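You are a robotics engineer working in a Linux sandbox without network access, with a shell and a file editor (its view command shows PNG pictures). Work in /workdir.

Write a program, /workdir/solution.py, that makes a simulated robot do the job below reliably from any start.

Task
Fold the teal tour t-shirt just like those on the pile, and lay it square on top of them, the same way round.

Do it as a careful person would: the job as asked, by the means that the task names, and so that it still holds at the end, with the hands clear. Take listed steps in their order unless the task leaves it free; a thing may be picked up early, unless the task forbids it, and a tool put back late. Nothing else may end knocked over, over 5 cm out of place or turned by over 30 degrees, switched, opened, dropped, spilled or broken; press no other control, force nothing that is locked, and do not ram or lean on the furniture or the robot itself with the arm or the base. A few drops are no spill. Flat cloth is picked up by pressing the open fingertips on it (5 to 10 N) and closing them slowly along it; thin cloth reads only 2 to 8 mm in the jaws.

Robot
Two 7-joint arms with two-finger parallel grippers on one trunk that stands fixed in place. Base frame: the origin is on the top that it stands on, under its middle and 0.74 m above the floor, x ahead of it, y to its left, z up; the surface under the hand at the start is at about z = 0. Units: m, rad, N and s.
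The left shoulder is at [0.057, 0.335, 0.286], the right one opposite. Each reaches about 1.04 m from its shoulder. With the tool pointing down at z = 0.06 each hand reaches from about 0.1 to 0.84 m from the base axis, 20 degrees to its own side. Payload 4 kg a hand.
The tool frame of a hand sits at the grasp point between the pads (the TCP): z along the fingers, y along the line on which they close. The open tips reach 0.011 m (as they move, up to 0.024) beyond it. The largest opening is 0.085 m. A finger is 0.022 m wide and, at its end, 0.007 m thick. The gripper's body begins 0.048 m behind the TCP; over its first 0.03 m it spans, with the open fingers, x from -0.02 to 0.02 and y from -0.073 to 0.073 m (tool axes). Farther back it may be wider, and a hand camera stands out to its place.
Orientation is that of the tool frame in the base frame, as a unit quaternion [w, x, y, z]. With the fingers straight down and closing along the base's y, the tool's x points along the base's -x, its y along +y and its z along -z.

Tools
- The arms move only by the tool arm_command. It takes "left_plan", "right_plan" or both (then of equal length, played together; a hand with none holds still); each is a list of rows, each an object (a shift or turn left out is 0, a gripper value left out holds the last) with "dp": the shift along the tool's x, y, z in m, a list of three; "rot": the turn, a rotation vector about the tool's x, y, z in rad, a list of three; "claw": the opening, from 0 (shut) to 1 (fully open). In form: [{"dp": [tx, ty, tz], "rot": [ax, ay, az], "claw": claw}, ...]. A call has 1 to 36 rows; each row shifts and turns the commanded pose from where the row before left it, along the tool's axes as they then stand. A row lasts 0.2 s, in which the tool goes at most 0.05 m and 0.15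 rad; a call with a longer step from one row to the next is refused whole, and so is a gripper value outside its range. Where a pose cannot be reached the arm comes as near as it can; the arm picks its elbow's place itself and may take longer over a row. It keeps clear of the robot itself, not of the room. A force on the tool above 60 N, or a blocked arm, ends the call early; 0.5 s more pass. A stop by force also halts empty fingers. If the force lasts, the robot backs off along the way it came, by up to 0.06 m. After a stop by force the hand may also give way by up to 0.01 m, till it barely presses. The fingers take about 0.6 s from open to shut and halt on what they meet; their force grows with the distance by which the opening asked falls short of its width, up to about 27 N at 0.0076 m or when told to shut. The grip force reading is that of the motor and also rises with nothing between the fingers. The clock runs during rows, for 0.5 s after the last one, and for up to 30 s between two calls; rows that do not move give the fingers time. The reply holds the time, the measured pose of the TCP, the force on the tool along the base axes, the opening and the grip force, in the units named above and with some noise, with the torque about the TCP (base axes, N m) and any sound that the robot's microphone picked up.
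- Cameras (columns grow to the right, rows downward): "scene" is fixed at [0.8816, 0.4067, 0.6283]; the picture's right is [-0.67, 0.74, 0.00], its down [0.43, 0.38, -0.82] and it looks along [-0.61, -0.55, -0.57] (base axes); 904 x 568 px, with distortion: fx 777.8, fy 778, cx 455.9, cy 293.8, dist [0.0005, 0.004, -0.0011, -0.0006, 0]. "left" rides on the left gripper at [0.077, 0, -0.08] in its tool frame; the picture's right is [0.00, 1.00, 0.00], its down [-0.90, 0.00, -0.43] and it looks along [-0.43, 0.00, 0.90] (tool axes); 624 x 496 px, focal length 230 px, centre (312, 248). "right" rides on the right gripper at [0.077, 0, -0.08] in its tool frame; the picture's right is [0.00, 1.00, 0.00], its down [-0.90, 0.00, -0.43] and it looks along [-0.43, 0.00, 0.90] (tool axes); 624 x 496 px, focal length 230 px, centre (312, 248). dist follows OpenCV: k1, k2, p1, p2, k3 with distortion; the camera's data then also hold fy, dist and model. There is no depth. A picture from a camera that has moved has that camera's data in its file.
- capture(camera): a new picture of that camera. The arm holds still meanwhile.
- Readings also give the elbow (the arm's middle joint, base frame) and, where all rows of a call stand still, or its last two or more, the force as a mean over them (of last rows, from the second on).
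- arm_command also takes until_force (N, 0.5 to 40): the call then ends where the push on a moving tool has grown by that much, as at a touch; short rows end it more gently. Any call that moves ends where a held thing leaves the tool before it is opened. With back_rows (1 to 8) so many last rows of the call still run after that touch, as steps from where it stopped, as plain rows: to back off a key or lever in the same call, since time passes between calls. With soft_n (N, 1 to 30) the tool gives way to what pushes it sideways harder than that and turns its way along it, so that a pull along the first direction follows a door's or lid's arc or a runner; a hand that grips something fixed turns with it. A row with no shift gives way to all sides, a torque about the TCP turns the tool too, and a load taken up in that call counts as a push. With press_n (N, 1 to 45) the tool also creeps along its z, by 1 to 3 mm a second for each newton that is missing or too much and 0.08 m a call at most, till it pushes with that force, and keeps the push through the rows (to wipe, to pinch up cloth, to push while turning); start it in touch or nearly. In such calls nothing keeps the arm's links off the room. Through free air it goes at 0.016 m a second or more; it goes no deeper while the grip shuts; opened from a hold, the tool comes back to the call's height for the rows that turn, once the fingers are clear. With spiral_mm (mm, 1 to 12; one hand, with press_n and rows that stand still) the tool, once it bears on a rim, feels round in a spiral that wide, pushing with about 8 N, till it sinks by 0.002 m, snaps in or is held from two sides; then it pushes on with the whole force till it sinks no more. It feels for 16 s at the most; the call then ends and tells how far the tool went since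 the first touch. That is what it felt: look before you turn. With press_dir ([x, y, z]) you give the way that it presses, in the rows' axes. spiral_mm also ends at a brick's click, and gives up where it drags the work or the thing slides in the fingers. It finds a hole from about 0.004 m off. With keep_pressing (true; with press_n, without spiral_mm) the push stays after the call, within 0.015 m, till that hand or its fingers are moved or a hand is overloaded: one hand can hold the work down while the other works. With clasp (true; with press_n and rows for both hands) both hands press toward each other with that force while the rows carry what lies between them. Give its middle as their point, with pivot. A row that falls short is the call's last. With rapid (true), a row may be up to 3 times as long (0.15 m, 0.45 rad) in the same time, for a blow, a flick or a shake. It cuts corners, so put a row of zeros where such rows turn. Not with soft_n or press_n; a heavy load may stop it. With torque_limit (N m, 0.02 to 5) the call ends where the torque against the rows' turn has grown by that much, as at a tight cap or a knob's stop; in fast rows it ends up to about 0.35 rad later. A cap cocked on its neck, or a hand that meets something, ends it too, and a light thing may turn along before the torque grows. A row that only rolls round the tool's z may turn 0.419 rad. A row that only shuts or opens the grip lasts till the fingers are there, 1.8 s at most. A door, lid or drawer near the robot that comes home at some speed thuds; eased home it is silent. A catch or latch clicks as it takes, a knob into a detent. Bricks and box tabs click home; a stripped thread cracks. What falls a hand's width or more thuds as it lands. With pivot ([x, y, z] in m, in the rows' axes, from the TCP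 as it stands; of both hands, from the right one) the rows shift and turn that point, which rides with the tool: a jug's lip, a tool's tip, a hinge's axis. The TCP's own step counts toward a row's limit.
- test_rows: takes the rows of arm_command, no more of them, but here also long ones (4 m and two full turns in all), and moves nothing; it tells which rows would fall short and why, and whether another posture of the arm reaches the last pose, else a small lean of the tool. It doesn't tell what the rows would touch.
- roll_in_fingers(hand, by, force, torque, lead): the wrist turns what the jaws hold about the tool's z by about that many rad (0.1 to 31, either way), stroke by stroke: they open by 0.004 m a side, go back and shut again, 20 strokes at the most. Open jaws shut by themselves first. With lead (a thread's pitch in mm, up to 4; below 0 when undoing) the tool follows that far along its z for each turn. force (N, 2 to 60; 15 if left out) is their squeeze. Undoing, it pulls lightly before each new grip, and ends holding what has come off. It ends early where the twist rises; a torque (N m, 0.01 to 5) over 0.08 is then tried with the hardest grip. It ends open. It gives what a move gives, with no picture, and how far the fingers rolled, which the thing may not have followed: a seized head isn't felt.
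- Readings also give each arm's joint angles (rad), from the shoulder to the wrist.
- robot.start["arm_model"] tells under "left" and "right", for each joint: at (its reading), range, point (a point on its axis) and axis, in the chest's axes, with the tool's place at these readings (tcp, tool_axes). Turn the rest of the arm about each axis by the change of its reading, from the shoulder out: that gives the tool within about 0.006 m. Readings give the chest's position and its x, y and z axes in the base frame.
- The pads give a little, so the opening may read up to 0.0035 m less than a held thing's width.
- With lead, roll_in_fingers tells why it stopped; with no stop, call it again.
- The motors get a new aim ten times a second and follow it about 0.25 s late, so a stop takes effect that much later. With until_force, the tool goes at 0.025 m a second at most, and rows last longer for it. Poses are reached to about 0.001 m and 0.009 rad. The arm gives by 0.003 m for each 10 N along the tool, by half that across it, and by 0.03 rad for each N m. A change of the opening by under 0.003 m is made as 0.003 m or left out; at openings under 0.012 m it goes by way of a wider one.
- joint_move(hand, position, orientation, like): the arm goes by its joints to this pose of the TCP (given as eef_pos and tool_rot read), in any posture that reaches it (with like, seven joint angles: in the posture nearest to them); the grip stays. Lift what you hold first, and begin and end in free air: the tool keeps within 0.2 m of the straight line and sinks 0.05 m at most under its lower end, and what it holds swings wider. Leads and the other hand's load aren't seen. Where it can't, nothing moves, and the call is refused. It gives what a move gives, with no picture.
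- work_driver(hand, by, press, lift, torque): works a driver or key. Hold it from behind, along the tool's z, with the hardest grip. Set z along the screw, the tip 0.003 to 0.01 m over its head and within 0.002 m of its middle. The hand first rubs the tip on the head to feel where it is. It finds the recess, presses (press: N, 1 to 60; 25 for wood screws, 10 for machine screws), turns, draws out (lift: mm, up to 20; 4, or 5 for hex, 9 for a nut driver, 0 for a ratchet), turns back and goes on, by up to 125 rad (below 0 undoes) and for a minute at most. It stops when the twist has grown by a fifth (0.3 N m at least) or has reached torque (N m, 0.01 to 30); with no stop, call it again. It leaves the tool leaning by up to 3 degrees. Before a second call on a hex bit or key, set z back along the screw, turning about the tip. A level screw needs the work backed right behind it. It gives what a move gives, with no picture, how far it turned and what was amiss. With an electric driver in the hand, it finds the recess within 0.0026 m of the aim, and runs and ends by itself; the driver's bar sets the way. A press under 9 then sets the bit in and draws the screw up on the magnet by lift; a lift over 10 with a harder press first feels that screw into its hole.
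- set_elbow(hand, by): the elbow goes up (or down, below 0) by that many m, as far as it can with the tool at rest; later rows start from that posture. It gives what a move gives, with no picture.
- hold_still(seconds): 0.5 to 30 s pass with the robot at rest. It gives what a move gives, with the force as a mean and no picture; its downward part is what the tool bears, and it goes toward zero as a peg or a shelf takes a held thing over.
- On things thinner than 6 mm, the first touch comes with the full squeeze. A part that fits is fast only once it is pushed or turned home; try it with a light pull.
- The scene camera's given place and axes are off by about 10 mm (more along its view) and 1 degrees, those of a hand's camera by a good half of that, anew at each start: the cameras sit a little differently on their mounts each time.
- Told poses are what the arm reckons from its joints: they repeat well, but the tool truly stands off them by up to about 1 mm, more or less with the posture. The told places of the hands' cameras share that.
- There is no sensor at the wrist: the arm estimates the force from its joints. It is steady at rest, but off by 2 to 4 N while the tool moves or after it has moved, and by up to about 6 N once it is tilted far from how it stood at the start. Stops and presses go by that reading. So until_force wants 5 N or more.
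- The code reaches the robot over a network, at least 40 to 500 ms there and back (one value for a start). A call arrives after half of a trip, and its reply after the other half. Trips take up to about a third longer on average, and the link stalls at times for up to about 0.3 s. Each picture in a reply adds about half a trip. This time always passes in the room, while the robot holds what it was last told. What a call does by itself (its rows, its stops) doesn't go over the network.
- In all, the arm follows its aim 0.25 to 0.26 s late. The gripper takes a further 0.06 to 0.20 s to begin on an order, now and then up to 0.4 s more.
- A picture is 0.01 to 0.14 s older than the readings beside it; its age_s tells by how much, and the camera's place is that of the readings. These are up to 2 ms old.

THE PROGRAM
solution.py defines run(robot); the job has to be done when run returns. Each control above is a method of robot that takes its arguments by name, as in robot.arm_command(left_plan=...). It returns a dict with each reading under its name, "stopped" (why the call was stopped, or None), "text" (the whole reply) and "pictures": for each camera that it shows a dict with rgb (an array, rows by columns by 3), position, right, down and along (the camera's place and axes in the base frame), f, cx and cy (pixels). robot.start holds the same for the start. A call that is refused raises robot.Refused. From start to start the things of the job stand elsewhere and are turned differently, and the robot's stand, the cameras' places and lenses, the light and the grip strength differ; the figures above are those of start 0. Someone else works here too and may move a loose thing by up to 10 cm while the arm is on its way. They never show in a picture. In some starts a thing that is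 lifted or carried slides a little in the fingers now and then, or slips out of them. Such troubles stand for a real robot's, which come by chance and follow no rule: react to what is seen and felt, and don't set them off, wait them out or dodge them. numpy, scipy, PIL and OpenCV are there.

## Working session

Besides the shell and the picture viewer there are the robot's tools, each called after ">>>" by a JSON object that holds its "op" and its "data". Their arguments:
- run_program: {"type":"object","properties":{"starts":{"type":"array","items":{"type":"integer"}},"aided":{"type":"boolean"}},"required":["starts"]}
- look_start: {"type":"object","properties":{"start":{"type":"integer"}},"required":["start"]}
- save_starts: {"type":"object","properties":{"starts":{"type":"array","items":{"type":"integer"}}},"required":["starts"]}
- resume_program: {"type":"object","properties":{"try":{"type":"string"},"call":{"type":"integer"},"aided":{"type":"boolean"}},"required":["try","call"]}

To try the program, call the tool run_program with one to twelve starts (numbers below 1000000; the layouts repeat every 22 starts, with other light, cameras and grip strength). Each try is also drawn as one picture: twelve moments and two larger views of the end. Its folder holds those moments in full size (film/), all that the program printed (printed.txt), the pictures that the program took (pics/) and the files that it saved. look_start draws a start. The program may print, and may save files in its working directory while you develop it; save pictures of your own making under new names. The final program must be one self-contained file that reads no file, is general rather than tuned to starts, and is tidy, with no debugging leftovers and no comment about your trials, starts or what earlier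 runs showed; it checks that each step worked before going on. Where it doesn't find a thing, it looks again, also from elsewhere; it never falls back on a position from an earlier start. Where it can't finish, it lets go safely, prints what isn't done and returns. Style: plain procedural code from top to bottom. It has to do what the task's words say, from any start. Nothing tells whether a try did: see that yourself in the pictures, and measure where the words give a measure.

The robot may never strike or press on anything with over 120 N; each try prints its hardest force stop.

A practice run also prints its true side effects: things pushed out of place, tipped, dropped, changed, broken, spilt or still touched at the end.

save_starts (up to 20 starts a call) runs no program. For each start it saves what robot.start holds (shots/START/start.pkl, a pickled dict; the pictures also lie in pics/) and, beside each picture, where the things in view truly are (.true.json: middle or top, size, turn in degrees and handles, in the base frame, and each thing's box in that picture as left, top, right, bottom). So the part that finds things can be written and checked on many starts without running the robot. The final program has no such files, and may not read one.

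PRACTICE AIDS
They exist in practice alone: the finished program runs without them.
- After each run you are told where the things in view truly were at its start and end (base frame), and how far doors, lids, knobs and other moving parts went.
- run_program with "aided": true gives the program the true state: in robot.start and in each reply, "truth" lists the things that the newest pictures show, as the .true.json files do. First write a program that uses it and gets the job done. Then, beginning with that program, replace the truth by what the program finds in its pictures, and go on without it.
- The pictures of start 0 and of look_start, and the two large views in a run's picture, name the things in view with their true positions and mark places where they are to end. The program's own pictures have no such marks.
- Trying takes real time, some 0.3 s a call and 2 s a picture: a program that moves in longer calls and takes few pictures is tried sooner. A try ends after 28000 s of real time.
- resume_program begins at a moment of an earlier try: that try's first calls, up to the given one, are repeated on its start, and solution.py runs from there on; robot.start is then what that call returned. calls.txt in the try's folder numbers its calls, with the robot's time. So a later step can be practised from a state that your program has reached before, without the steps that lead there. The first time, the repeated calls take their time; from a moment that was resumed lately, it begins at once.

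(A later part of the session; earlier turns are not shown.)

```bash
cd /workdir; cat src/d_plan.py src/e_steps.py
```

```text
# ---------------------------------------------------------------- where there is room

def on_table(p):
    normals, offsets = S["table"]
    return (offsets - p @ normals.T).min(-1)


def off_pile(p):
    u, v = within(S["pile"], p)
    q = np.stack([abs(u) - S["width"] / 2, abs(v - S["length"] / 2) - S["length"] / 2], -1)
    return norm(np.maximum(q, 0)) + np.minimum(q.max(-1), 0)


def off_robot(p):
    posts = np.min([norm(p - c) for c in (MAST, *BASE.values())], 0) - 0.05
    return np.minimum(posts, p[..., 0] + 0.02)


def room(p):
    return np.minimum(np.minimum(on_table(p), off_pile(p)), off_robot(p))


def reach(hand, p, near=0.17, far=0.71):
    """Margin by which a hand can work at p."""
    base, r = BASE[hand], norm(p - BASE[hand])
    wrist = base + unit(p - base) * np.maximum(r, 0.27)[..., None]
    return np.min([r - near, far - r, p[..., 0] - 0.02, norm(p - MAST) - 0.14, off_segment(base, wrist, MAST) - 0.12,
                   off_segment(base, p, BASE[OTHER[hand]]) - 0.17], 0)


def apart(left, right):
    """Margin by which the two arms stay clear of each other."""
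    a, b = BASE["left"], BASE["right"]
    crossed = ((dot(perp(left - a), right - a) * dot(perp(left - a), b - a) < 0)
               & (dot(perp(right - b), left - b) * dot(perp(right - b), a - b) < 0))
    return np.minimum(off_segment(a, left, right), off_segment(b, right, left)) - 0.15 - crossed


def both(left, right, near=0.17, far=0.71):
    return np.min([reach("left", left, near, far), reach("right", right, near, far), apart(left, right)], 0)


def best_site(margins_of):
    """The frame whose margins (a list of arrays, in metres) are best, and about the least of them."""
    def score(x):
        margins = np.array(margins_of((x[:, :2], heading(x[:, 2]))))
        return -0.012 * np.log(np.exp(np.minimum(-margins / 0.012, 200)).sum(0))

    def lattice(*axes):
        return np.stack(np.meshgrid(*axes), -1).reshape(-1, 3)

    x = lattice(np.arange(0.0, 0.85, 0.035), np.arange(-0.65, 0.65, 0.035), np.radians(np.arange(0, 360, 10)))
    x = x[on_table(x[:, :2]) > -0.1]
    steps = np.linspace(-1, 1, 7)
    x = (x[score(x).argsort()[-5:], None] + lattice(0.025 * steps, 0.025 * steps, 0.12 * steps)).reshape(-1, 3)
    s = score(x)
    return (x[s.argmax(), :2], heading(x[s.argmax(), 2])), s.max()


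def hang_site(hand):
    """Where the low end of a shirt hung from this hand is laid, and the way the hand then goes."""
    def margins(f):
        ends = [place(f, u, v) for u, v in ((0, 0), (0.08, 0.08), (-0.08, 0.08), (0, 0.16))]
        pairs = [{hand: place(f, 0, 0.44), OTHER[hand]: p} for p in ends]
        return ([room(p) - 0.05 for p in ends] + [reach(OTHER[hand], p) for p in ends]
                + [apart(p["left"], p["right"]) - 0.05 for p in pairs]
                + [reach(hand, f[0], 0.33, 0.82), reach(hand, place(f, 0, 0.2), 0.26, 0.9),
                   reach(hand, place(f, 0, 0.44), 0.22, 0.9), on_table(place(f, 0, 0.3)) - 0.06,
                   on_table(place(f, 0, 0.44)) - 0.02, off_robot(place(f, 0, 0.33)) - 0.1])
    return best_site(margins)


def spread_site(sleeve_hand):
    """Where a shirt held by a sleeve and the opposite hem corner is laid: the frame has its
    origin between the hands and points to the side where the cloth lies."""
    found = []
    for side in (1, -1):
        def margins(f):
            def at(x, y):       # x from the sleeve hand towards the other one
                return place(f, side * SIDE[sleeve_hand] * (0.365 - x), y)

            def pair(y):
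                return place(f, side * 0.365, y), place(f, -side * 0.365, y)

            def hold(a, b):
                return np.maximum(both(a, b), both(b, a))

            edge = ((0.03, 0.2), (0.08, 0.33), (0.2, 0.42), (0.35, 0.44), (0.02, 0.03))
            return ([room(at(*p)) - 0.02 for p in edge]
                    + [hold(at(0.05, 0.19), at(0.34, 0.42)), hold(at(0.03, 0.03), at(0.22, 0.31)),
                       both(*pair(0), far=0.95), both(*pair(0.15), far=0.95), both(*pair(0.42), 0.17, 0.95) + 0.03,
                       on_table(at(0.3, 0)), on_table(at(0.55, 0)) + 0.03, on_table(at(0.73, 0)) + 0.1,
                       on_table(at(0.54, 0.42)) + 0.06, off_robot(at(0.54, 0.42)) + 0.06,
                       off_robot(at(0.45, 0.3)), off_robot(at(0.55, 0.12)), off_pile(at(0.3, 0.2)) + 0.03,
                       0.12 + 0.15 * np.minimum(off_pile(at(0.6, 0.2)), 0.1)])
        found.append((*best_site(margins), side))
    return max(found, key=lambda site: site[1])


def halve_site(side):
    """Where the shirt is folded in half, if the left hand holds the shoulder at u = side * HOLD_U."""
    half, length = S["width"] / 2, S["length"]

    def margins(f):
        def pair(v):
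            return place(f, side * HOLD_U, v), place(f, -side * HOLD_U, v)

        foot, neck = place(f, half, length - 0.02), place(f, half, 0.12)
        flaps = [place(f, u, v) for u in (0.23, -0.23) for v in (0.08, 0.22, length)]
        return ([both(foot, neck), room(foot) - 0.04, room(neck) - 0.04,
                 both(*pair(HOLD_V + 0.06), 0.22, 0.9), both(*pair(HOLD_V), far=0.9), both(*pair(length + 0.04), 0.18, 0.95)]
                + [room(place(f, u, v)) for u in (half, 0, -half) for v in (0.02, 0.18, length)]
                + [np.min([on_table(p) + 0.08, off_pile(p) + 0.06, off_robot(p) + 0.01], 0) for p in flaps])
    return best_site(margins)


# ---------------------------------------------------------------- looking about

def view_from(hand, p, z):
    """Look down on p with this hand's camera."""
    out = p - BASE[hand]
    travel({hand: goal(hand, np.r_[BASE[hand] + np.clip(norm(out) - 0.1, 0.27, 0.8) * unit(out), z], 0, lean=0.3)})
    return capture(hand)


def over_pile():
    hand = max(HANDS, key=lambda h: SIDE[h] * place(S["pile"], 0, SUN_V)[1] - 0.2 * SIDE[h])
    travel({OTHER[hand]: parked(OTHER[hand])})
    return view_from(hand, place(S["pile"], 0, SUN_V), 0.45)


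def measure_pile(views=()):
    """Look at the pile from straight above; with further views, find its height too."""
    for _ in range(3):
        above, before = over_pile(), S["pile"]
        found = find_pile(above, before)
        if found and views:
            S["pile"] = found[0]
            S["top"] = pile_height(above, views)
            found = find_pile(above, before)
        if found:
            S["pile"], S["width"], S["length"] = found
            if norm(found[0][0] - before[0]) < 0.04:
                break
    if not found:
        raise Mishap("the pile can't be made out")
    if "planned" not in S or norm(S["planned"] - S["pile"][0]) > 0.015:
        S.update(planned=S["pile"][0], hang={h: hang_site(h) for h in HANDS},
                 spread={h: spread_site(h) for h in HANDS}, halve={side: halve_site(side) for side in (1, -1)})


def survey():
    """Calibrate the cameras; find the table and the pile."""
    views = []
    for x, y, z, yaw, lean in ((0.45, 0.22, 0.38, 1.5, 0.1), (0.5, 0.17, 0.3, -0.9, 0.2), (0.38, 0.45, 0.5, -0.5, 0.45),
                               (0.42, 0.2, 0.52, 0, 0.2), (0.3, 0.24, 0.6, 0, 0.45)):
        places = {h: np.array([x, SIDE[h] * y - 0.05, z]) for h in HANDS}
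        travel({h: goal(h, p, -SIDE[h] * yaw - azimuth(h, p), lean=lean) for h, p in places.items()})
        views += [capture(h) for h in HANDS]
    S["mounts"] = calibrate(views)
    S["table"] = find_table(views[-4:])
    S["inside"] = on_table(GRID)
    found = next(filter(None, (find_pile(view) for view in views[::-1])), None)
    if not found:
        raise Mishap("the pile is not in sight")
    S["pile"], S["width"], S["length"] = found
    measure_pile(views)
    shirt = find_shirt(views[-2:], 0.01)
    S["shirt"] = shirt["points"].mean(0) if shirt else place(S["hang"]["right"][0], 0, 0.2)


def look(z=0.006):
    """Look at the shirt with both cameras, from over the place where it was last seen or laid."""
    middle = np.clip(S["shirt"], [0.38, -0.35], [0.6, 0.2])
    places = {h: np.r_[middle + [-0.08, SIDE[h] * 0.2], 0.5] for h in HANDS}
    travel({h: goal(h, p, -azimuth(h, p), lean=0.25) for h, p in places.items()})
    views = [capture(h) for h in HANDS]
    wood = materials(from_above(views[1], S["top"]), S["inside"] > 0.03)[1]
    if (wood & (off_pile(GRID) < -0.015)).sum() * RES ** 2 > 0.002:
        measure_pile()
    shirt = find_shirt(views, z)
    if shirt:
        S["shirt"] = shirt["points"].mean(0)
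    return shirt


# ---------------------------------------------------------------- spreading the shirt

def ease_at(hand, p):
    """0 where this hand can pinch well, less where it is hard."""
    return (3 * np.minimum(reach(hand, p, 0.16, 0.9), 0) + 0.2 * np.minimum(reach(hand, p), 0)
            + 3 * np.minimum(off_pile(p) - 0.03, 0) + 3 * np.minimum(on_table(p) - 0.01, 0))


def take(hand, shirt, corner):
    """Pinch the shirt just inside a corner of its outline."""
    inward = unit(shirt["points"][norm(shirt["points"] - corner) < 0.06].mean(0) - corner)
    pinch({hand: grip_pose(hand, np.r_[corner + 0.02 * inward, 0], perp(inward))}, 0.045)


def pick_up():
    """Pinch the shirt, however it lies, where it sticks out most. Gives the hand that holds it."""
    shirt = look(0.01)
    if not shirt:
        S["shirt"] = place(S["pile"], 0, SUN_V)
        shirt = look(0.01)
    if shirt:
        outline = shirt["outline"]
        tried = sum(0.1 * (norm(outline - p) < 0.04) for p in S["tried"])
        scores = {h: norm(outline - S["shirt"]) + ease_at(h, outline) - tried - 0.015 * SIDE[h] for h in HANDS}
        hand = max(HANDS, key=lambda h: scores[h].max())
        corner = outline[scores[hand].argmax()]
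        if off_pile(corner) > 0.03:
            S["tried"].append(corner)
            travel({OTHER[hand]: parked(OTHER[hand])})
            take(hand, shirt, corner)
            return hand
    spot = place(S["pile"], 0.04 * (-1) ** len(S["tried"]), 0.07 + 0.08 * (len(S["tried"]) % 3))
    hand = min(HANDS, key=lambda h: norm(spot - BASE[h]))
    S["tried"].append(spot)
    travel({OTHER[hand]: parked(OTHER[hand])})
    pinch({hand: grip_pose(hand, np.r_[spot, S["top"] + 0.006], S["pile"][1])}, 0.045)
    return hand


def hang(hand, low):
    """Let the shirt hang from this hand, lay its lowest end on the table and take that with the
    other hand. Gives the width of that end: a sleeve is wider than a corner of the hem."""
    other, site = OTHER[hand], S["hang"][hand][0]
    if norm(tip(other) - parked(other)[0]) > 0.05:
        rise = [0, 0, max(0.005, 0.2 - tip(other)[2])]
        move([{other: shifted(other, [0, 0, 0.002], JAW)}, {}, {other: shifted(other, rise)}, {other: parked(other)}])
    start, twist = np.r_[tip(hand)[:2], max(0.4, tip(hand)[2])], twist_of(hand)
    way = np.r_[place(site, 0, -0.06), 0.82] - start
    move([{hand: goal(hand, start + way * [s, s, min(1, 1.8 * s)], twist * (1 - s))} for s in np.r_[0, eased(13)]], 0.1)
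    move([{hand: goal(hand, np.r_[place(site, 0, v), z], 0)} for v, z in ((0, 0.76), (0.1, 0.66), (0.42, low))], 0.055)
    S["shirt"] = place(site, 0, 0.2)
    shirt = holding(hand) and find_shirt([view_from(other, place(site, 0, 0.04), 0.36)], 0.005)
    if not shirt:
        raise Mishap("the shirt does not hang from the hand")
    far = [norm(p - tip(hand)[:2]) * (within(site, p)[1] < 0.36) for p in (shirt["outline"], shirt["points"])]
    take(other, shirt, shirt["outline"][(far[0] + 0.3 * ease_at(other, shirt["outline"])).argmax()])
    return (far[1] > far[1].max() - 0.08).sum() * RES ** 2 / 0.08


def lay_between(sleeve_hand):
    """Stretch the shirt between the two held corners and lay it down. Gives the line of the hands."""
    site, _, side = S["spread"][sleeve_hand]
    end = np.r_[site[0], 0, np.pi / 2 + wrap(angle(side * site[1])), min(max(line()[4], 0.56), 0.66)]
    move([{h: goal(h, np.r_[tip(h)[:2], 0.42], twist_of(h)) for h in HANDS}], 0.07)
    glide(end + np.r_[0.25 * site[1], 0.55, 0, 0])
    move([{h: shifted(h, np.r_[SIDE[h] * (0.735 - end[4]) / 2 * heading(end[3]), 0]) for h in HANDS}], 0.02, until_force=6)
    end[4] = line()[4] - 0.008 * bool(S["reply"]["stopped"])
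    lay(end, site[1], [(0.46, 0.44), (0.4, 0.39), (0.01, 0.024), (0, 0.012)])
    S["shirt"] = place(site, 0, 0.2)
    return end


def shoulders(collar):
    """For each side, where to pinch the shoulder and the way in from its edge."""
    frame, run, found = (collar[:2], heading(collar[2])), (HOLD_U - COLLAR_U) / np.cos(SHOULDER_SLOPE), {}
    for side, slope in ((1, collar[3]), (-1, collar[4])):
        inward = frame[1] * np.cos(slope) - side * perp(frame[1]) * np.sin(slope)
        edge = place(frame, side * (COLLAR_U * collar[5] + run * np.cos(slope)), run * np.sin(slope))
        found[side] = edge + 0.016 * inward, inward
    return found


def free_corner(shirt, end, sleeve_hand):
    """The sharp corner of a laid shirt that is most likely the tip of the sleeve that was not held."""
    outline, disc = shirt["outline"], np.hypot(*np.mgrid[-26:27, -26:27]) <= 26
    covered = field(cv2.filter2D((shirt["mask"] | shirt["hidden"]).astype(np.float32), -1, disc / disc.sum()))(outline)
    out, along = within((end[:2], -SIDE[sleeve_hand] * heading(end[3])), outline)
    score = abs(out) - 0.5 * along - 6 * np.maximum(covered - 0.29, 0) - (abs(out) < 0.12) + 3 * np.minimum(room(outline) - 0.02, 0)
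    return outline[(covered + (norm(outline - outline[score.argmax()]) > 0.03)).argmin()]


def spread():
    """Lay the shirt so that both shoulders lie open. Gives each hand's shoulder, and the side
    (of the shirt seen from the front) that the left hand gets."""
    hand = next((h for h in HANDS[::-1] if holding(h)), None)
    if not hand:
        open_hands()
        hand = pick_up()
    hand, width = OTHER[hand], hang(hand, 0.34)
    for attempt in range(3):
        sleeve_hand = hand if hang(hand, 0.44) < width else OTHER[hand]
        end = lay_between(sleeve_hand)
        shirt = look()
        if not shirt:
            break
        misfit, collar = find_collar(shirt)
        corner, wanted = free_corner(shirt, end, sleeve_hand), OTHER[sleeve_hand]
        if misfit < 0.0028 + 0.0004 * attempt and min(collar[3:5]) > 0.25:
            spots, sun = shoulders(collar), collar[:2] + SUN_V * heading(collar[2])
            face = 1 if max(ink[norm(GRID - sun) < 0.08].sum() for ink in shirt["inks"]) > 25 else -1
            margins = {s: S["halve"][s * face][1] + 9 * min(both(spots[s][0], spots[-s][0], 0.14, 0.8) + 0.015, 0) for s in (1, -1)}
            side, best = max(margins, key=margins.get), max(margin for _, margin in S["halve"].values())
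            if margins[side] >= min(best, 0.02) - 0.012 * attempt and min(room(spot) for spot, _ in spots.values()) > 0.02:
                return {h: spots[side * SIDE[h]] for h in HANDS}, side * face
            if S["halve"][side * face][1] < best:
                wanted = sleeve_hand        # the other hand then gets each corner, which turns the shirt over
        hand, width = max(HANDS, key=lambda h: ease_at(h, corner) + 0.04 * (h == wanted)), 0.095
        travel({OTHER[hand]: parked(OTHER[hand])})
        take(hand, shirt, corner)
    raise Mishap("the collar does not come to lie open")


# ---------------------------------------------------------------- folding

def lift_line(spots, end, toward, z, opening, least):
    """Pinch at each hand's (place, closing direction) and peel the cloth off the table."""
    later = wrap(end[3] - angle(spots["left"][0] - spots["right"][0]))
    ends = {h: end[:2] + SIDE[h] * end[4] / 2 * heading(end[3]) for h in HANDS}
    pinch({h: grip_pose(h, np.r_[spot, 0], closing, later - azimuth(h, ends[h]) + azimuth(h, spot), spots[OTHER[h]][0])
           for h, (spot, closing) in spots.items()}, opening, least)
    glide(np.r_[line()[:2] + toward, z, line()[3], end[4]])


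def fold_track(hanging, top, lead, last):
    """Track for cloth that hangs so far down: the part beyond top is laid outward, and the rest back over it."""
    first = 2 * top + 0.012 - hanging
    return [(first - lead - 0.01, hanging + lead + 0.01), (top + 0.015, hanging - top - 0.015 + first),
            (0.01, last + 0.012), (0, last)]


def halve(spots, side):
    """Lay the shirt down by its shoulders with the hem folded under. Gives its frame and length."""
    site = S["halve"][side][0]
    end = np.r_[place(site, 0, HOLD_V), 0, np.pi / 2 + wrap(angle(side * site[1])), 2 * HOLD_U - 0.01]
    lift_line(spots, end, 0.2 * unit(spots["left"][1] + spots["right"][1]), 0.68, 0.04, 0.0018)
    lay(end, site[1], fold_track(SHIRT_LENGTH - HOLD_V - 0.012, S["length"] - HOLD_V + LOOP + S["longer"], 0, 0.012))
    S["shirt"] = place(site, 0, SUN_V)
    measure_pile()
    shirt = look(0.012)
    frame = shirt and print_frame(shirt)
    if not frame:
        raise Mishap("the print does not lie on top")
    u, v = within(frame, shirt["points"])
    lengths = [v[abs(u - at) < 0.01].max(initial=0) for at in np.linspace(-0.5, 0.5, 7) * S["width"]]
    slant, length = np.polyfit(np.linspace(-0.5, 0.5, 7), lengths, 1)
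    if abs(length - S["length"]) < 0.06:
        S["longer"] += 0.6 * (S["length"] - length)
    if abs(length - S["length"]) > HALVE_TOLERANCE or abs(slant) > 0.035 or v.min() < -HALVE_TOLERANCE:
        raise Mishap("the fold across is not straight or not in its place")
    return frame, length + slant / 2


def stack(frame, length):
    """Lift the halved shirt along one side's fold line and lay it on the pile with both sides folded under."""
    half, pile = S["width"] / 2, S["pile"]
    held = {"left": length - 0.018, "right": max(0.06, 2 * length - SHIRT_LENGTH + 0.085)}
    middle = (held["left"] + held["right"] + S["length"] - length) / 2
    end = np.r_[place(pile, half - 0.013, middle), S["top"], np.pi / 2 + wrap(angle(pile[1]) - np.pi / 2),
                held["left"] - held["right"]]
    lift_line({h: (place(frame, half, held[h]), perp(frame[1])) for h in HANDS}, end, -0.25 * perp(frame[1]), 0.58, 0.04, 0.004)
    lay(end, -perp(pile[1]), fold_track(half + 0.216, S["width"] + 0.01, 0.1, 0.02))
    S["shirt"] = place(pile, 0, SUN_V)


def check():
    """See that the shirt lies square on the pile."""
    image = from_above(over_pile(), S["top"] + 0.015)
    mask = materials(image, S["inside"] > 0.03)[0] & (S["inside"] > -0.1) & (off_pile(GRID) < 0.15)
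    frames = [f for f in find_prints(ink_in(image, mask)) if norm(place(f, 0, SUN_V) - S["shirt"]) < 0.022]
    if not frames or abs(wrap(angle(frames[0][1]) - angle(S["pile"][1]))) > 0.12:
        raise Mishap("the shirt does not lie square on the pile")
    if off_pile(contour(ndi.binary_opening(mask, iterations=2))).max() > 0.025 or look():
        raise Mishap("cloth sticks out beside the pile")


def withdraw():
    """Put down what is still held, and take the hands away."""
    for hand in HANDS:
        if holding(hand):
            move([{OTHER[hand]: shifted(OTHER[hand], [0, 0, 0.05], JAW)}, {}, {OTHER[hand]: parked(OTHER[hand])}])
            site = S["hang"][hand][0]
            move([{hand: goal(hand, np.r_[p, z], twist_of(hand))} for p, z in
                  ((tip(hand)[:2], 0.6), (place(site, 0, 0.15), 0.6), (place(site, 0, 0.25), 0.1))], 0.06)
    open_hands()
    travel({h: parked(h) for h in HANDS})


def run(robot):
    S.clear()
    S.update(robot=robot, reply=robot.start, top=0.05, longer=0.0, tried=[])
    problem = None
    for _ in range(ATTEMPTS):
        try:
            if "shirt" not in S:
                survey()
            stack(*halve(*spread()))
            check()
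            problem = None
        except (Mishap, robot.Refused) as mishap:
            problem = mishap
        if not problem or S["reply"]["time"] - robot.start["time"] > TIME_LIMIT:
            break
    try:
        withdraw()
    except (Mishap, robot.Refused) as mishap:
        print("The hands could not be taken clear:", mishap)
    print(f"The shirt is not folded neatly on the pile: {problem}" if problem else "The shirt lies folded on the pile.")
```

```bash
cd /workdir; cat dev/tops.py dev/tail.py dev/x15.py dev/build.sh; ls runs | tail -30; ls runs/015_*44* | head -60
```

```text
import sys,glob,cv2,numpy as np,os,re
# usage: tops.py 'runs/014_*' regex scale cols rows [crop y0,y1,x0,x1]
ds=sorted(glob.glob(sys.argv[1]),key=lambda d:int(d.split('start')[-1])); rx=sys.argv[2]; k=float(sys.argv[3]); cols=int(sys.argv[4]); rows=int(sys.argv[5]); c=list(map(int,sys.argv[6].split(','))) if len(sys.argv)>6 else [0,9999,0,9999]
t=[]
for d in ds:
    for f in sorted(glob.glob(d+'/top*.png')):
        if not re.search(rx,os.path.basename(f)): continue
        im=cv2.resize(cv2.imread(f)[c[0]:c[1],c[2]:c[3]],None,fx=k,fy=k,interpolation=cv2.INTER_AREA if k<1 else cv2.INTER_CUBIC); cv2.putText(im,d.split('start')[-1]+' '+os.path.basename(f)[3:-4],(3,14),0,0.5,(0,255,255),1); t.append(im)
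for g in range(0,len(t),cols*rows):
    q=t[g:g+cols*rows]; q+=[q[0]*0]*(-len(q)%cols)
    cv2.imwrite('pics/t%d.png'%(g//(cols*rows)),np.vstack([np.hstack(q[i:i+cols]) for i in range(0,len(q),cols)]))
print(len(t))


# ======== development logging ========
import time, pickle, traceback
D = {'k': 0, 't0': time.time(), 'T': None, 'P': None}
def log(*a):
    with open('log.txt', 'a') as f: print(*a, file=f)
def r3(v): return np.round(np.array(v, float), 3).tolist()
def truth(r):
    for x in r.get('truth') or []:
        if 'teal' in x['name']: D['T'] = x
        elif 'folded' in x['name'] and x['centre'][2] > 0.04:
            if D['P'] is None or D['P']['centre'] != x['centre']: log('   PILE', x['centre'], x['yaw'])
            D['P'] = x
class Spy:
    def __init__(s, robot): s.robot, s.start, s.Refused = robot, robot.start, robot.Refused; truth(robot.start); s.n = 0
    def note(s, r, tag):
        import sys
        f, names = sys._getframe(2), []
        while f and len(names) < 3:
            if f.f_code.co_name not in ('move', 'wrapped', 'sweep'): names.append(f.f_code.co_name)
            f = f.f_back
        truth(r); S['reply'] = r; s.n += 1
        log(s.n, '<'.join(names[:2]), tag, 'w%.0f' % (time.time() - D['t0']), 't', r.get('time'), (r.get('stopped') or '')[:110], *['| %s %s F%s g%.4f' % (h[0], r3(tip(h)), np.round(r[h + '_contact_force']).astype(int).tolist(), gap(h)) for h in HANDS])
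        log('     Q', *[np.round(r[h + '_joint angles'], 2).tolist() for h in HANDS])
        if 'short' in r['text'] or 'clear of' in r['text']: log('   TEXT', r['text'][:300].replace('\n', ' '))
        return r
    def arm_command(s, **k):
        if time.time() - D['t0'] > WALL: raise TimeoutError('wall')
        want = {}
        for h in HANDS:
            p, R = np.array(S['reply'][h + '_eef_pos']), pose(h)[1]
            for row in k.get(h + '_plan', []): p, R = p + R @ row['dp'], R @ turn(row['rot'])
            want[h] = p
        r = s.note(s.robot.arm_command(**k), '/%d' % len(k.get('left_plan') or k['right_plan']))
        e = [norm(want[h] - r[h + '_eef_pos']) for h in HANDS]
        if max(e) > 0.009 and not r['stopped']: log('   ERR', r3(e))
        return r
    def joint_move(s, **k):
        try: return s.note(s.robot.joint_move(**k), k['hand'][0])
        except s.Refused as e: log('   REFUSED', k['hand'], r3(k['position']), str(e)[:200]); raise
    def capture(s, **k):
        r = s.robot.capture(**k); truth(r); s.n += 1; return r
def save(name, image, marks=(), outline=None, data=None):
    v = np.uint8(np.clip(image, 0, 255)); px = lambda P: tuple(map(int, (np.array(P[:2]) - CORNER)[::-1] / RES + 0.5))
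    if outline is not None:
        for P in outline: cv2.circle(v, px(P), 0, (255, 255, 255), -1)
    if D['T']:
        for P in D['T']['own_corners'] + [D['T']['neck']]: cv2.circle(v, px(P), 2, (255, 0, 0), -1)
    for P in marks: cv2.circle(v, px(P), 3, (255, 255, 255), 1)
    D['k'] += 1; D['last'] = ('top%02d_%s.png' % (D['k'], name), v); cv2.imwrite(D['last'][0], v[60:500, 30:620][::-1, ::-1, ::-1])
    pickle.dump(dict(data=data, T=D['T'], P=D['P'], S={k: v for k, v in S.items() if k not in ('robot', 'reply', 'inside')}), open('look%02d_%s.pkl' % (D['k'], name), 'wb'))
    log('  SAVE', D['k'], name, D['T'] and {k: D['T'][k] for k in ('own_corners', 'neck', 'top_z', 'corners')})
def mark(points, colour=(255, 255, 0)):
    if 'last' in D:
        for P in points: cv2.circle(D['last'][1], tuple(map(int, (np.array(P[:2]) - CORNER)[::-1] / RES + 0.5)), 3, colour, 1)
        cv2.imwrite(D['last'][0], D['last'][1][60:500, 30:620][::-1, ::-1, ::-1])
def hook(name, after=None, before=None):
    old = globals()[name]
    def wrapped(*a, **k):
        if before: before(*a, **k)
        try: r = old(*a, **k)
        except Mishap as e:
            if not hasattr(e, 'told'): e.told = 1; log('  MISHAP', name, e)
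            raise
        if after: after(r, *a, **k)
        return r
    globals()[name] = wrapped
def stage(name): return lambda *a, **k: (D.update(stage=name), log('==', name))
for n in ('pick_up', 'hang', 'lay_between', 'halve', 'stack', 'check', 'survey'): hook(n, before=stage(n))
hook('spread')
hook('hang', lambda r, *a: log('  END WIDTH %.3f' % r))
hook('find_shirt', lambda r, views, z: save(D['stage'], from_above(views[-1], z), outline=r and r['outline'][::2], data=views))
hook('find_collar', lambda r, s: log('  COLLAR %.4f' % r[0], r[1] is not None and r3(r[1])))
hook('pinch', before=lambda poses, *a: mark([p[0] for p in poses.values()]))
hook('lay_between', lambda r, h: log('  LINE', h, r3(r), 'side', S['spread'][h][2]))
hook('spread', lambda r: log('  SPREAD side', r[1]))
def told_pile(r, *a):
    log('  PILEFIT', r3(place(S['pile'], 0, S['length'] / 2)), '%.1f' % (np.degrees(angle(S['pile'][1])) + 90), r3([S['width'], S['length'], S['top']]), 'margins', [round(float(v[1]), 3) for k in ('hang', 'spread', 'halve') for v in S[k].values()])
hook('measure_pile', told_pile)
def told_print(f, shirt):
    if not f: return
    u, v = within(f, shirt['points']); mark([place(f, a, b) for a in (-.137, .137) for b in (0.03, .352)] + [place(f, a, 0) for a in (-.077, .077)], (255, 255, 255))
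    log('  PRINT', r3(f[0]), '%.1f' % np.degrees(angle(f[1])), 'u', r3([u.min(), u.max()]), 'vmin %.3f' % v.min(), 'L', r3([v[abs(u - a) < 0.01].max(initial=0) for a in (.137, 0, -.137)]), 'top', r3([v[abs(u - a) < 0.005].min(initial=1) for a in (.137, .077, 0, -.077, -.137)]), 'truth', D['T'] and [r3(within(f, np.array(p[:2]))) for p in D['T']['own_corners'] + [D['T']['neck']]])
hook('print_frame', told_print)
def after_stack(r, *a):
    view = over_pile(); image = from_above(view, S['top'] + 0.015); extra = [view, view_from('left', S['shirt'], 0.3) if SIDEVIEW else None]
    save('stacked', image, outline=folded_outline(S['pile'], S['width'], S['length']), data=extra)
    mask = materials(image, S['inside'] > 0.03)[0] & (S['inside'] > -0.1) & (off_pile(GRID) < 0.15)
    for f in find_prints(ink_in(image, mask)): log('  RESULT sun', r3(within(S['pile'], place(f, 0, SUN_V))), 'turn %.1f' % np.degrees(wrap(angle(f[1]) - angle(S['pile'][1]))))
    log('  RESULT out %.3f' % off_pile(contour(ndi.binary_opening(mask, iterations=2))).max(), D['T'] and {k: [r3(within(S['pile'], np.array(p[:2]))) for p in (D['T'][k] if k != 'neck' else [D['T'][k]])] for k in ('corners', 'own_corners', 'neck')}, D['T'] and D['T']['top_z'])
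    D['stacks'] = D.get('stacks', 0) + 1
    if D['stacks'] >= STACKS: globals()['TIME_LIMIT'] = 0
hook('stack', after_stack)
real_run = run
def run(robot):
    D['t0'] = time.time()
    try: variant(robot); real_run(Spy(robot))
    except Exception: log(traceback.format_exc()); print(traceback.format_exc()[-400:])
WALL, STACKS, SIDEVIEW = 3300, 1, False
def variant(robot): pass
TIME_LIMIT, HALVE_TOLERANCE, WALL = 330, 0.045, 3200
#!/bin/sh
# usage: build.sh [extra tail files]  -> solution.py
cd /workdir; cat src/a_base.py src/b_move.py src/c_see.py src/d_plan.py src/e_steps.py "$@" > ${OUT:-solution.py}
013_start219
013_start241
013_start263
013_start43
013_start65
013_start87
014_start109
014_start131
014_start153
014_start175
014_start197
014_start21
014_start219
014_start241
014_start263
014_start43
014_start65
014_start87
015_start44
015_start45
015_start46
015_start47
015_start50
015_start51
015_start53
015_start54
015_start56
015_start57
015_start60
015_start63
calls.txt
film
film.png
log.txt
look01_survey.pkl
look02_pick_up.pkl
look03_hang.pkl
look04_hang.pkl
look05_lay_between.pkl
look06_hang.pkl
look07_lay_between.pkl
look08_hang.pkl
look09_lay_between.pkl
look10_hang.pkl
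look11_hang.pkl
look12_lay_between.pkl
look13_hang.pkl
look14_lay_between.pkl
look15_hang.pkl
look16_lay_between.pkl
look17_halve.pkl
look18_stacked.pkl
pics
printed.txt
solution.py
top01_survey.png
top02_pick_up.png
top03_hang.png
top04_hang.png
top05_lay_between.png
top06_hang.png
top07_lay_between.png
top08_hang.png
top09_lay_between.png
top10_hang.png
top11_hang.png
top12_lay_between.png
top13_hang.png
top14_lay_between.png
top15_hang.png
top16_lay_between.png
top17_halve.png
top18_stacked.png
```

View /workdir/pics/t0.png

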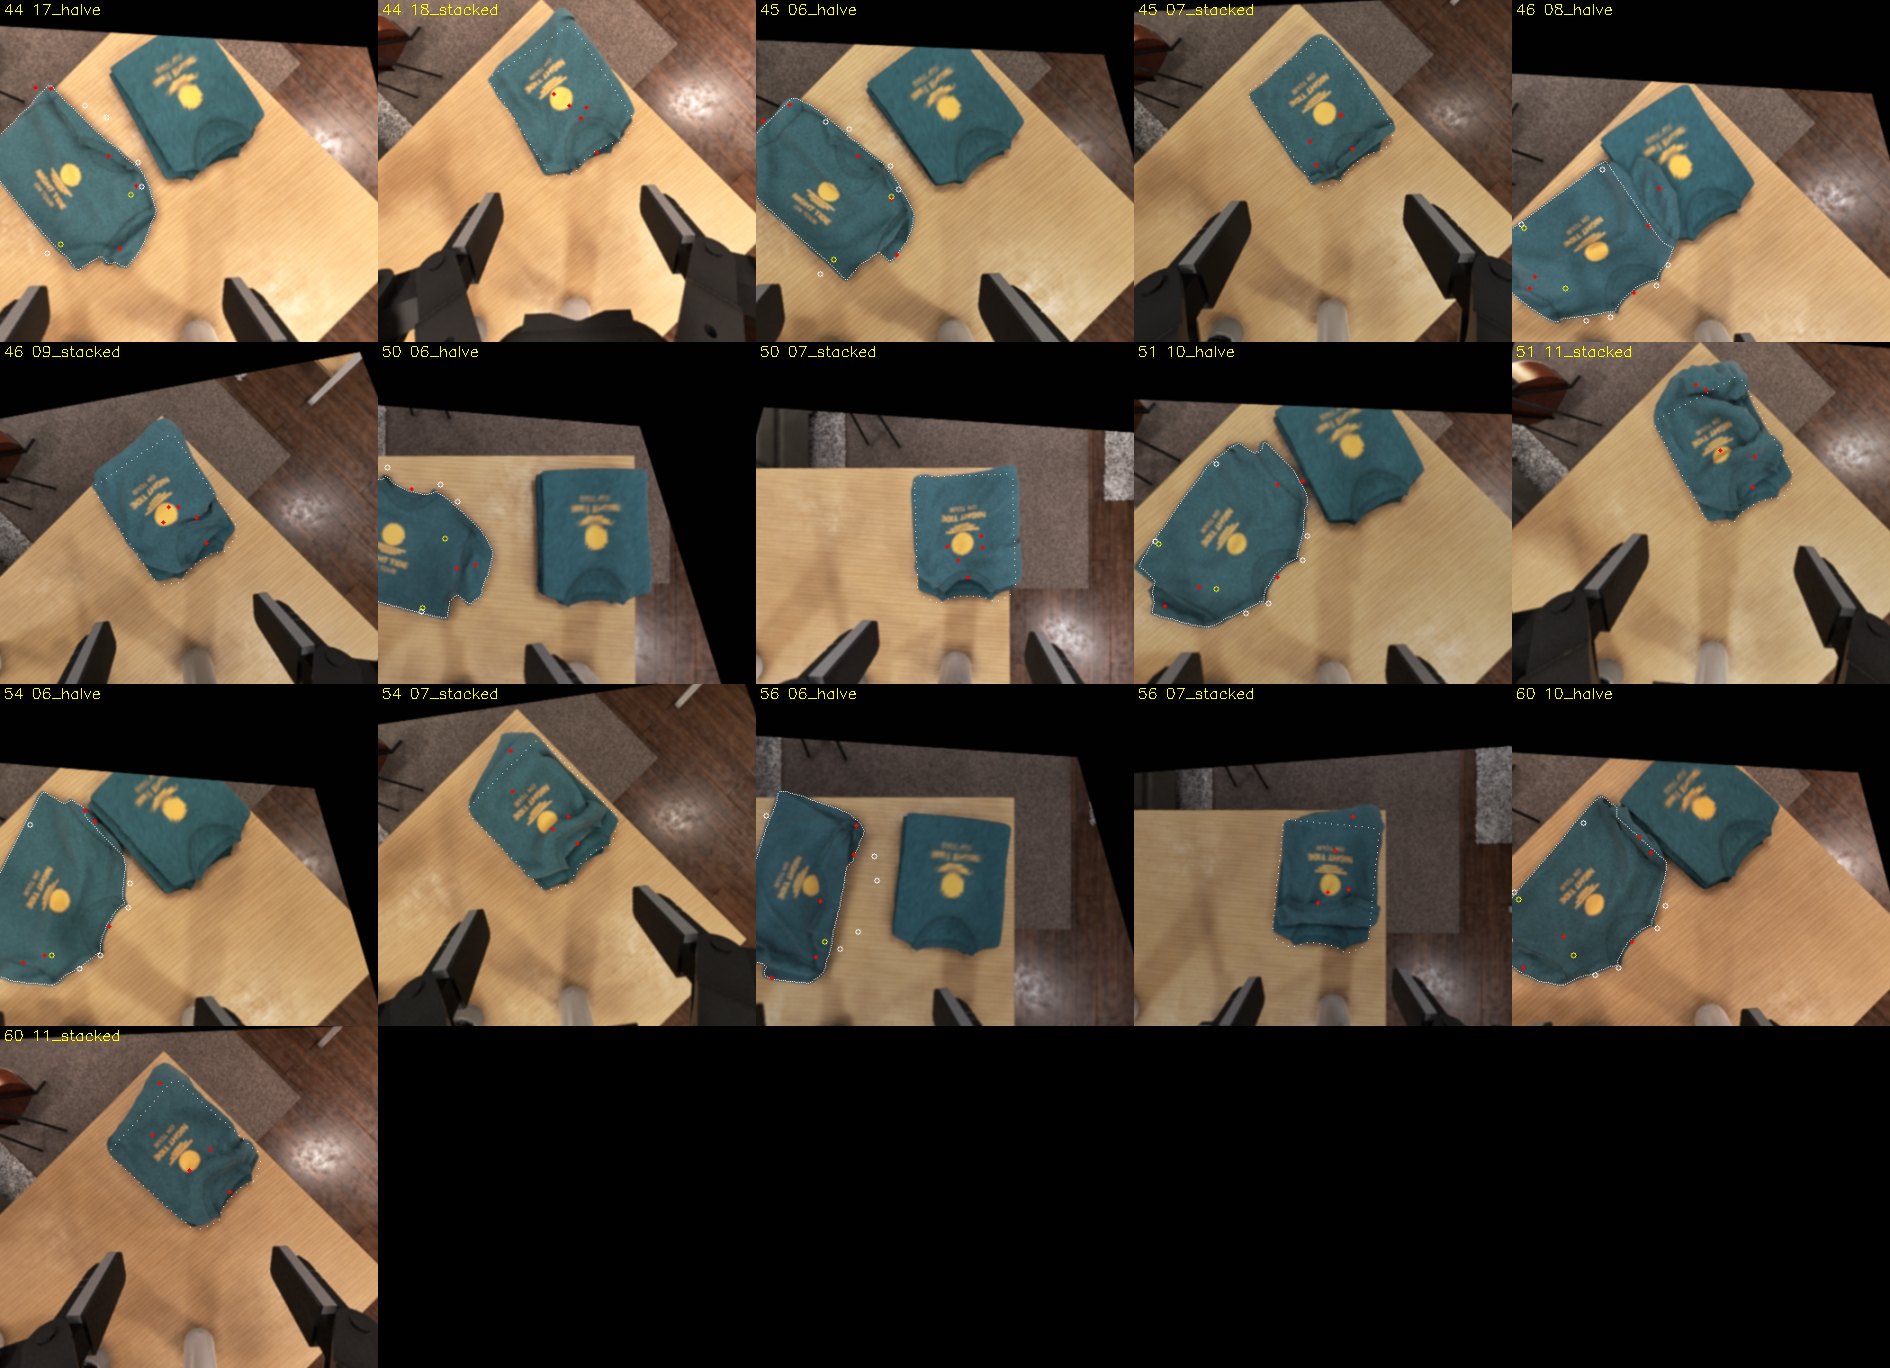

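View /workdir/start0/pics/000_scene.png

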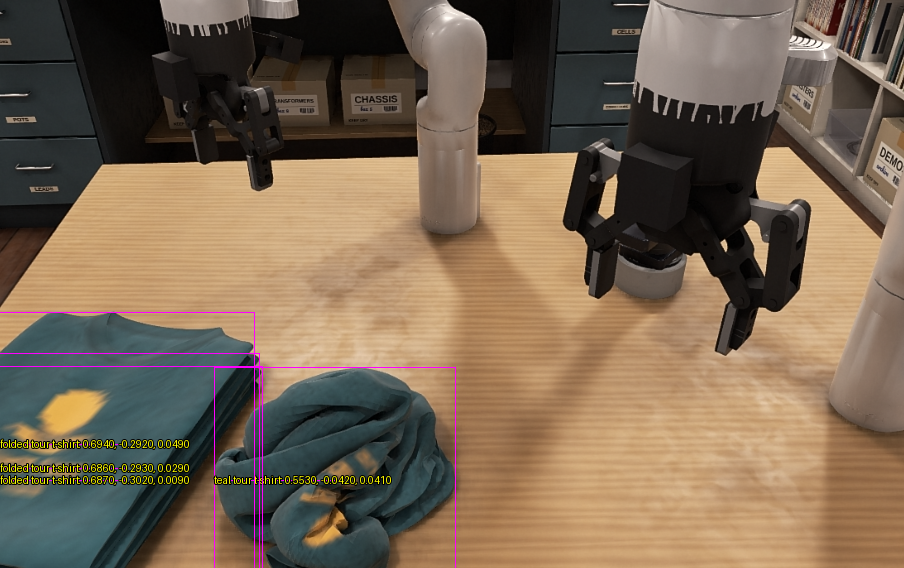

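```bash
cd /workdir; python3 dev/tops.py 'runs/015_*' 'lay_between' 0.62 5 5; grep -h -E "COLLAR|LINE|WIDTH|SPREAD|MISHAP" runs/015_start47/log.txt | cut -c1-150
```

```text
39
  END WIDTH 0.117
  END WIDTH 0.091
  LINE left [0.613, -0.107, 0.0, 1.531, 0.665] side -1
  COLLAR 0.0063 [0.438, 0.034, 0.237, 0.284, 0.642, 0.909]
  END WIDTH 0.105
  LINE left [0.613, -0.107, 0.0, 1.531, 0.732] side -1
  COLLAR 0.0060 [0.491, 0.187, -1.198, 0.02, 0.412, 0.684]
  END WIDTH 0.100
  LINE left [0.613, -0.107, 0.0, 1.531, 0.733] side -1
  COLLAR 0.0065 [0.512, 0.179, -1.364, -0.934, 0.012, 0.917]
  MISHAP spread the collar does not come to lie open
  END WIDTH 0.102
  END WIDTH 0.059
  LINE left [0.613, -0.107, 0.0, 1.531, 0.734] side -1
  COLLAR 0.0024 [0.478, 0.22, -0.933, 0.51, 0.47, 0.961]
  END WIDTH 0.096
  LINE right [0.132, 0.33, 0.0, 1.745, 0.733] side 1
  COLLAR 0.0058 [0.088, 0.439, -0.033, -0.393, 0.298, 0.946]
  END WIDTH 0.046
  LINE left [0.613, -0.107, 0.0, 1.531, 0.736] side -1
  COLLAR 0.0073 [0.622, 0.068, 2.984, 0.369, 0.376, 0.979]
  MISHAP spread the collar does not come to lie open
```

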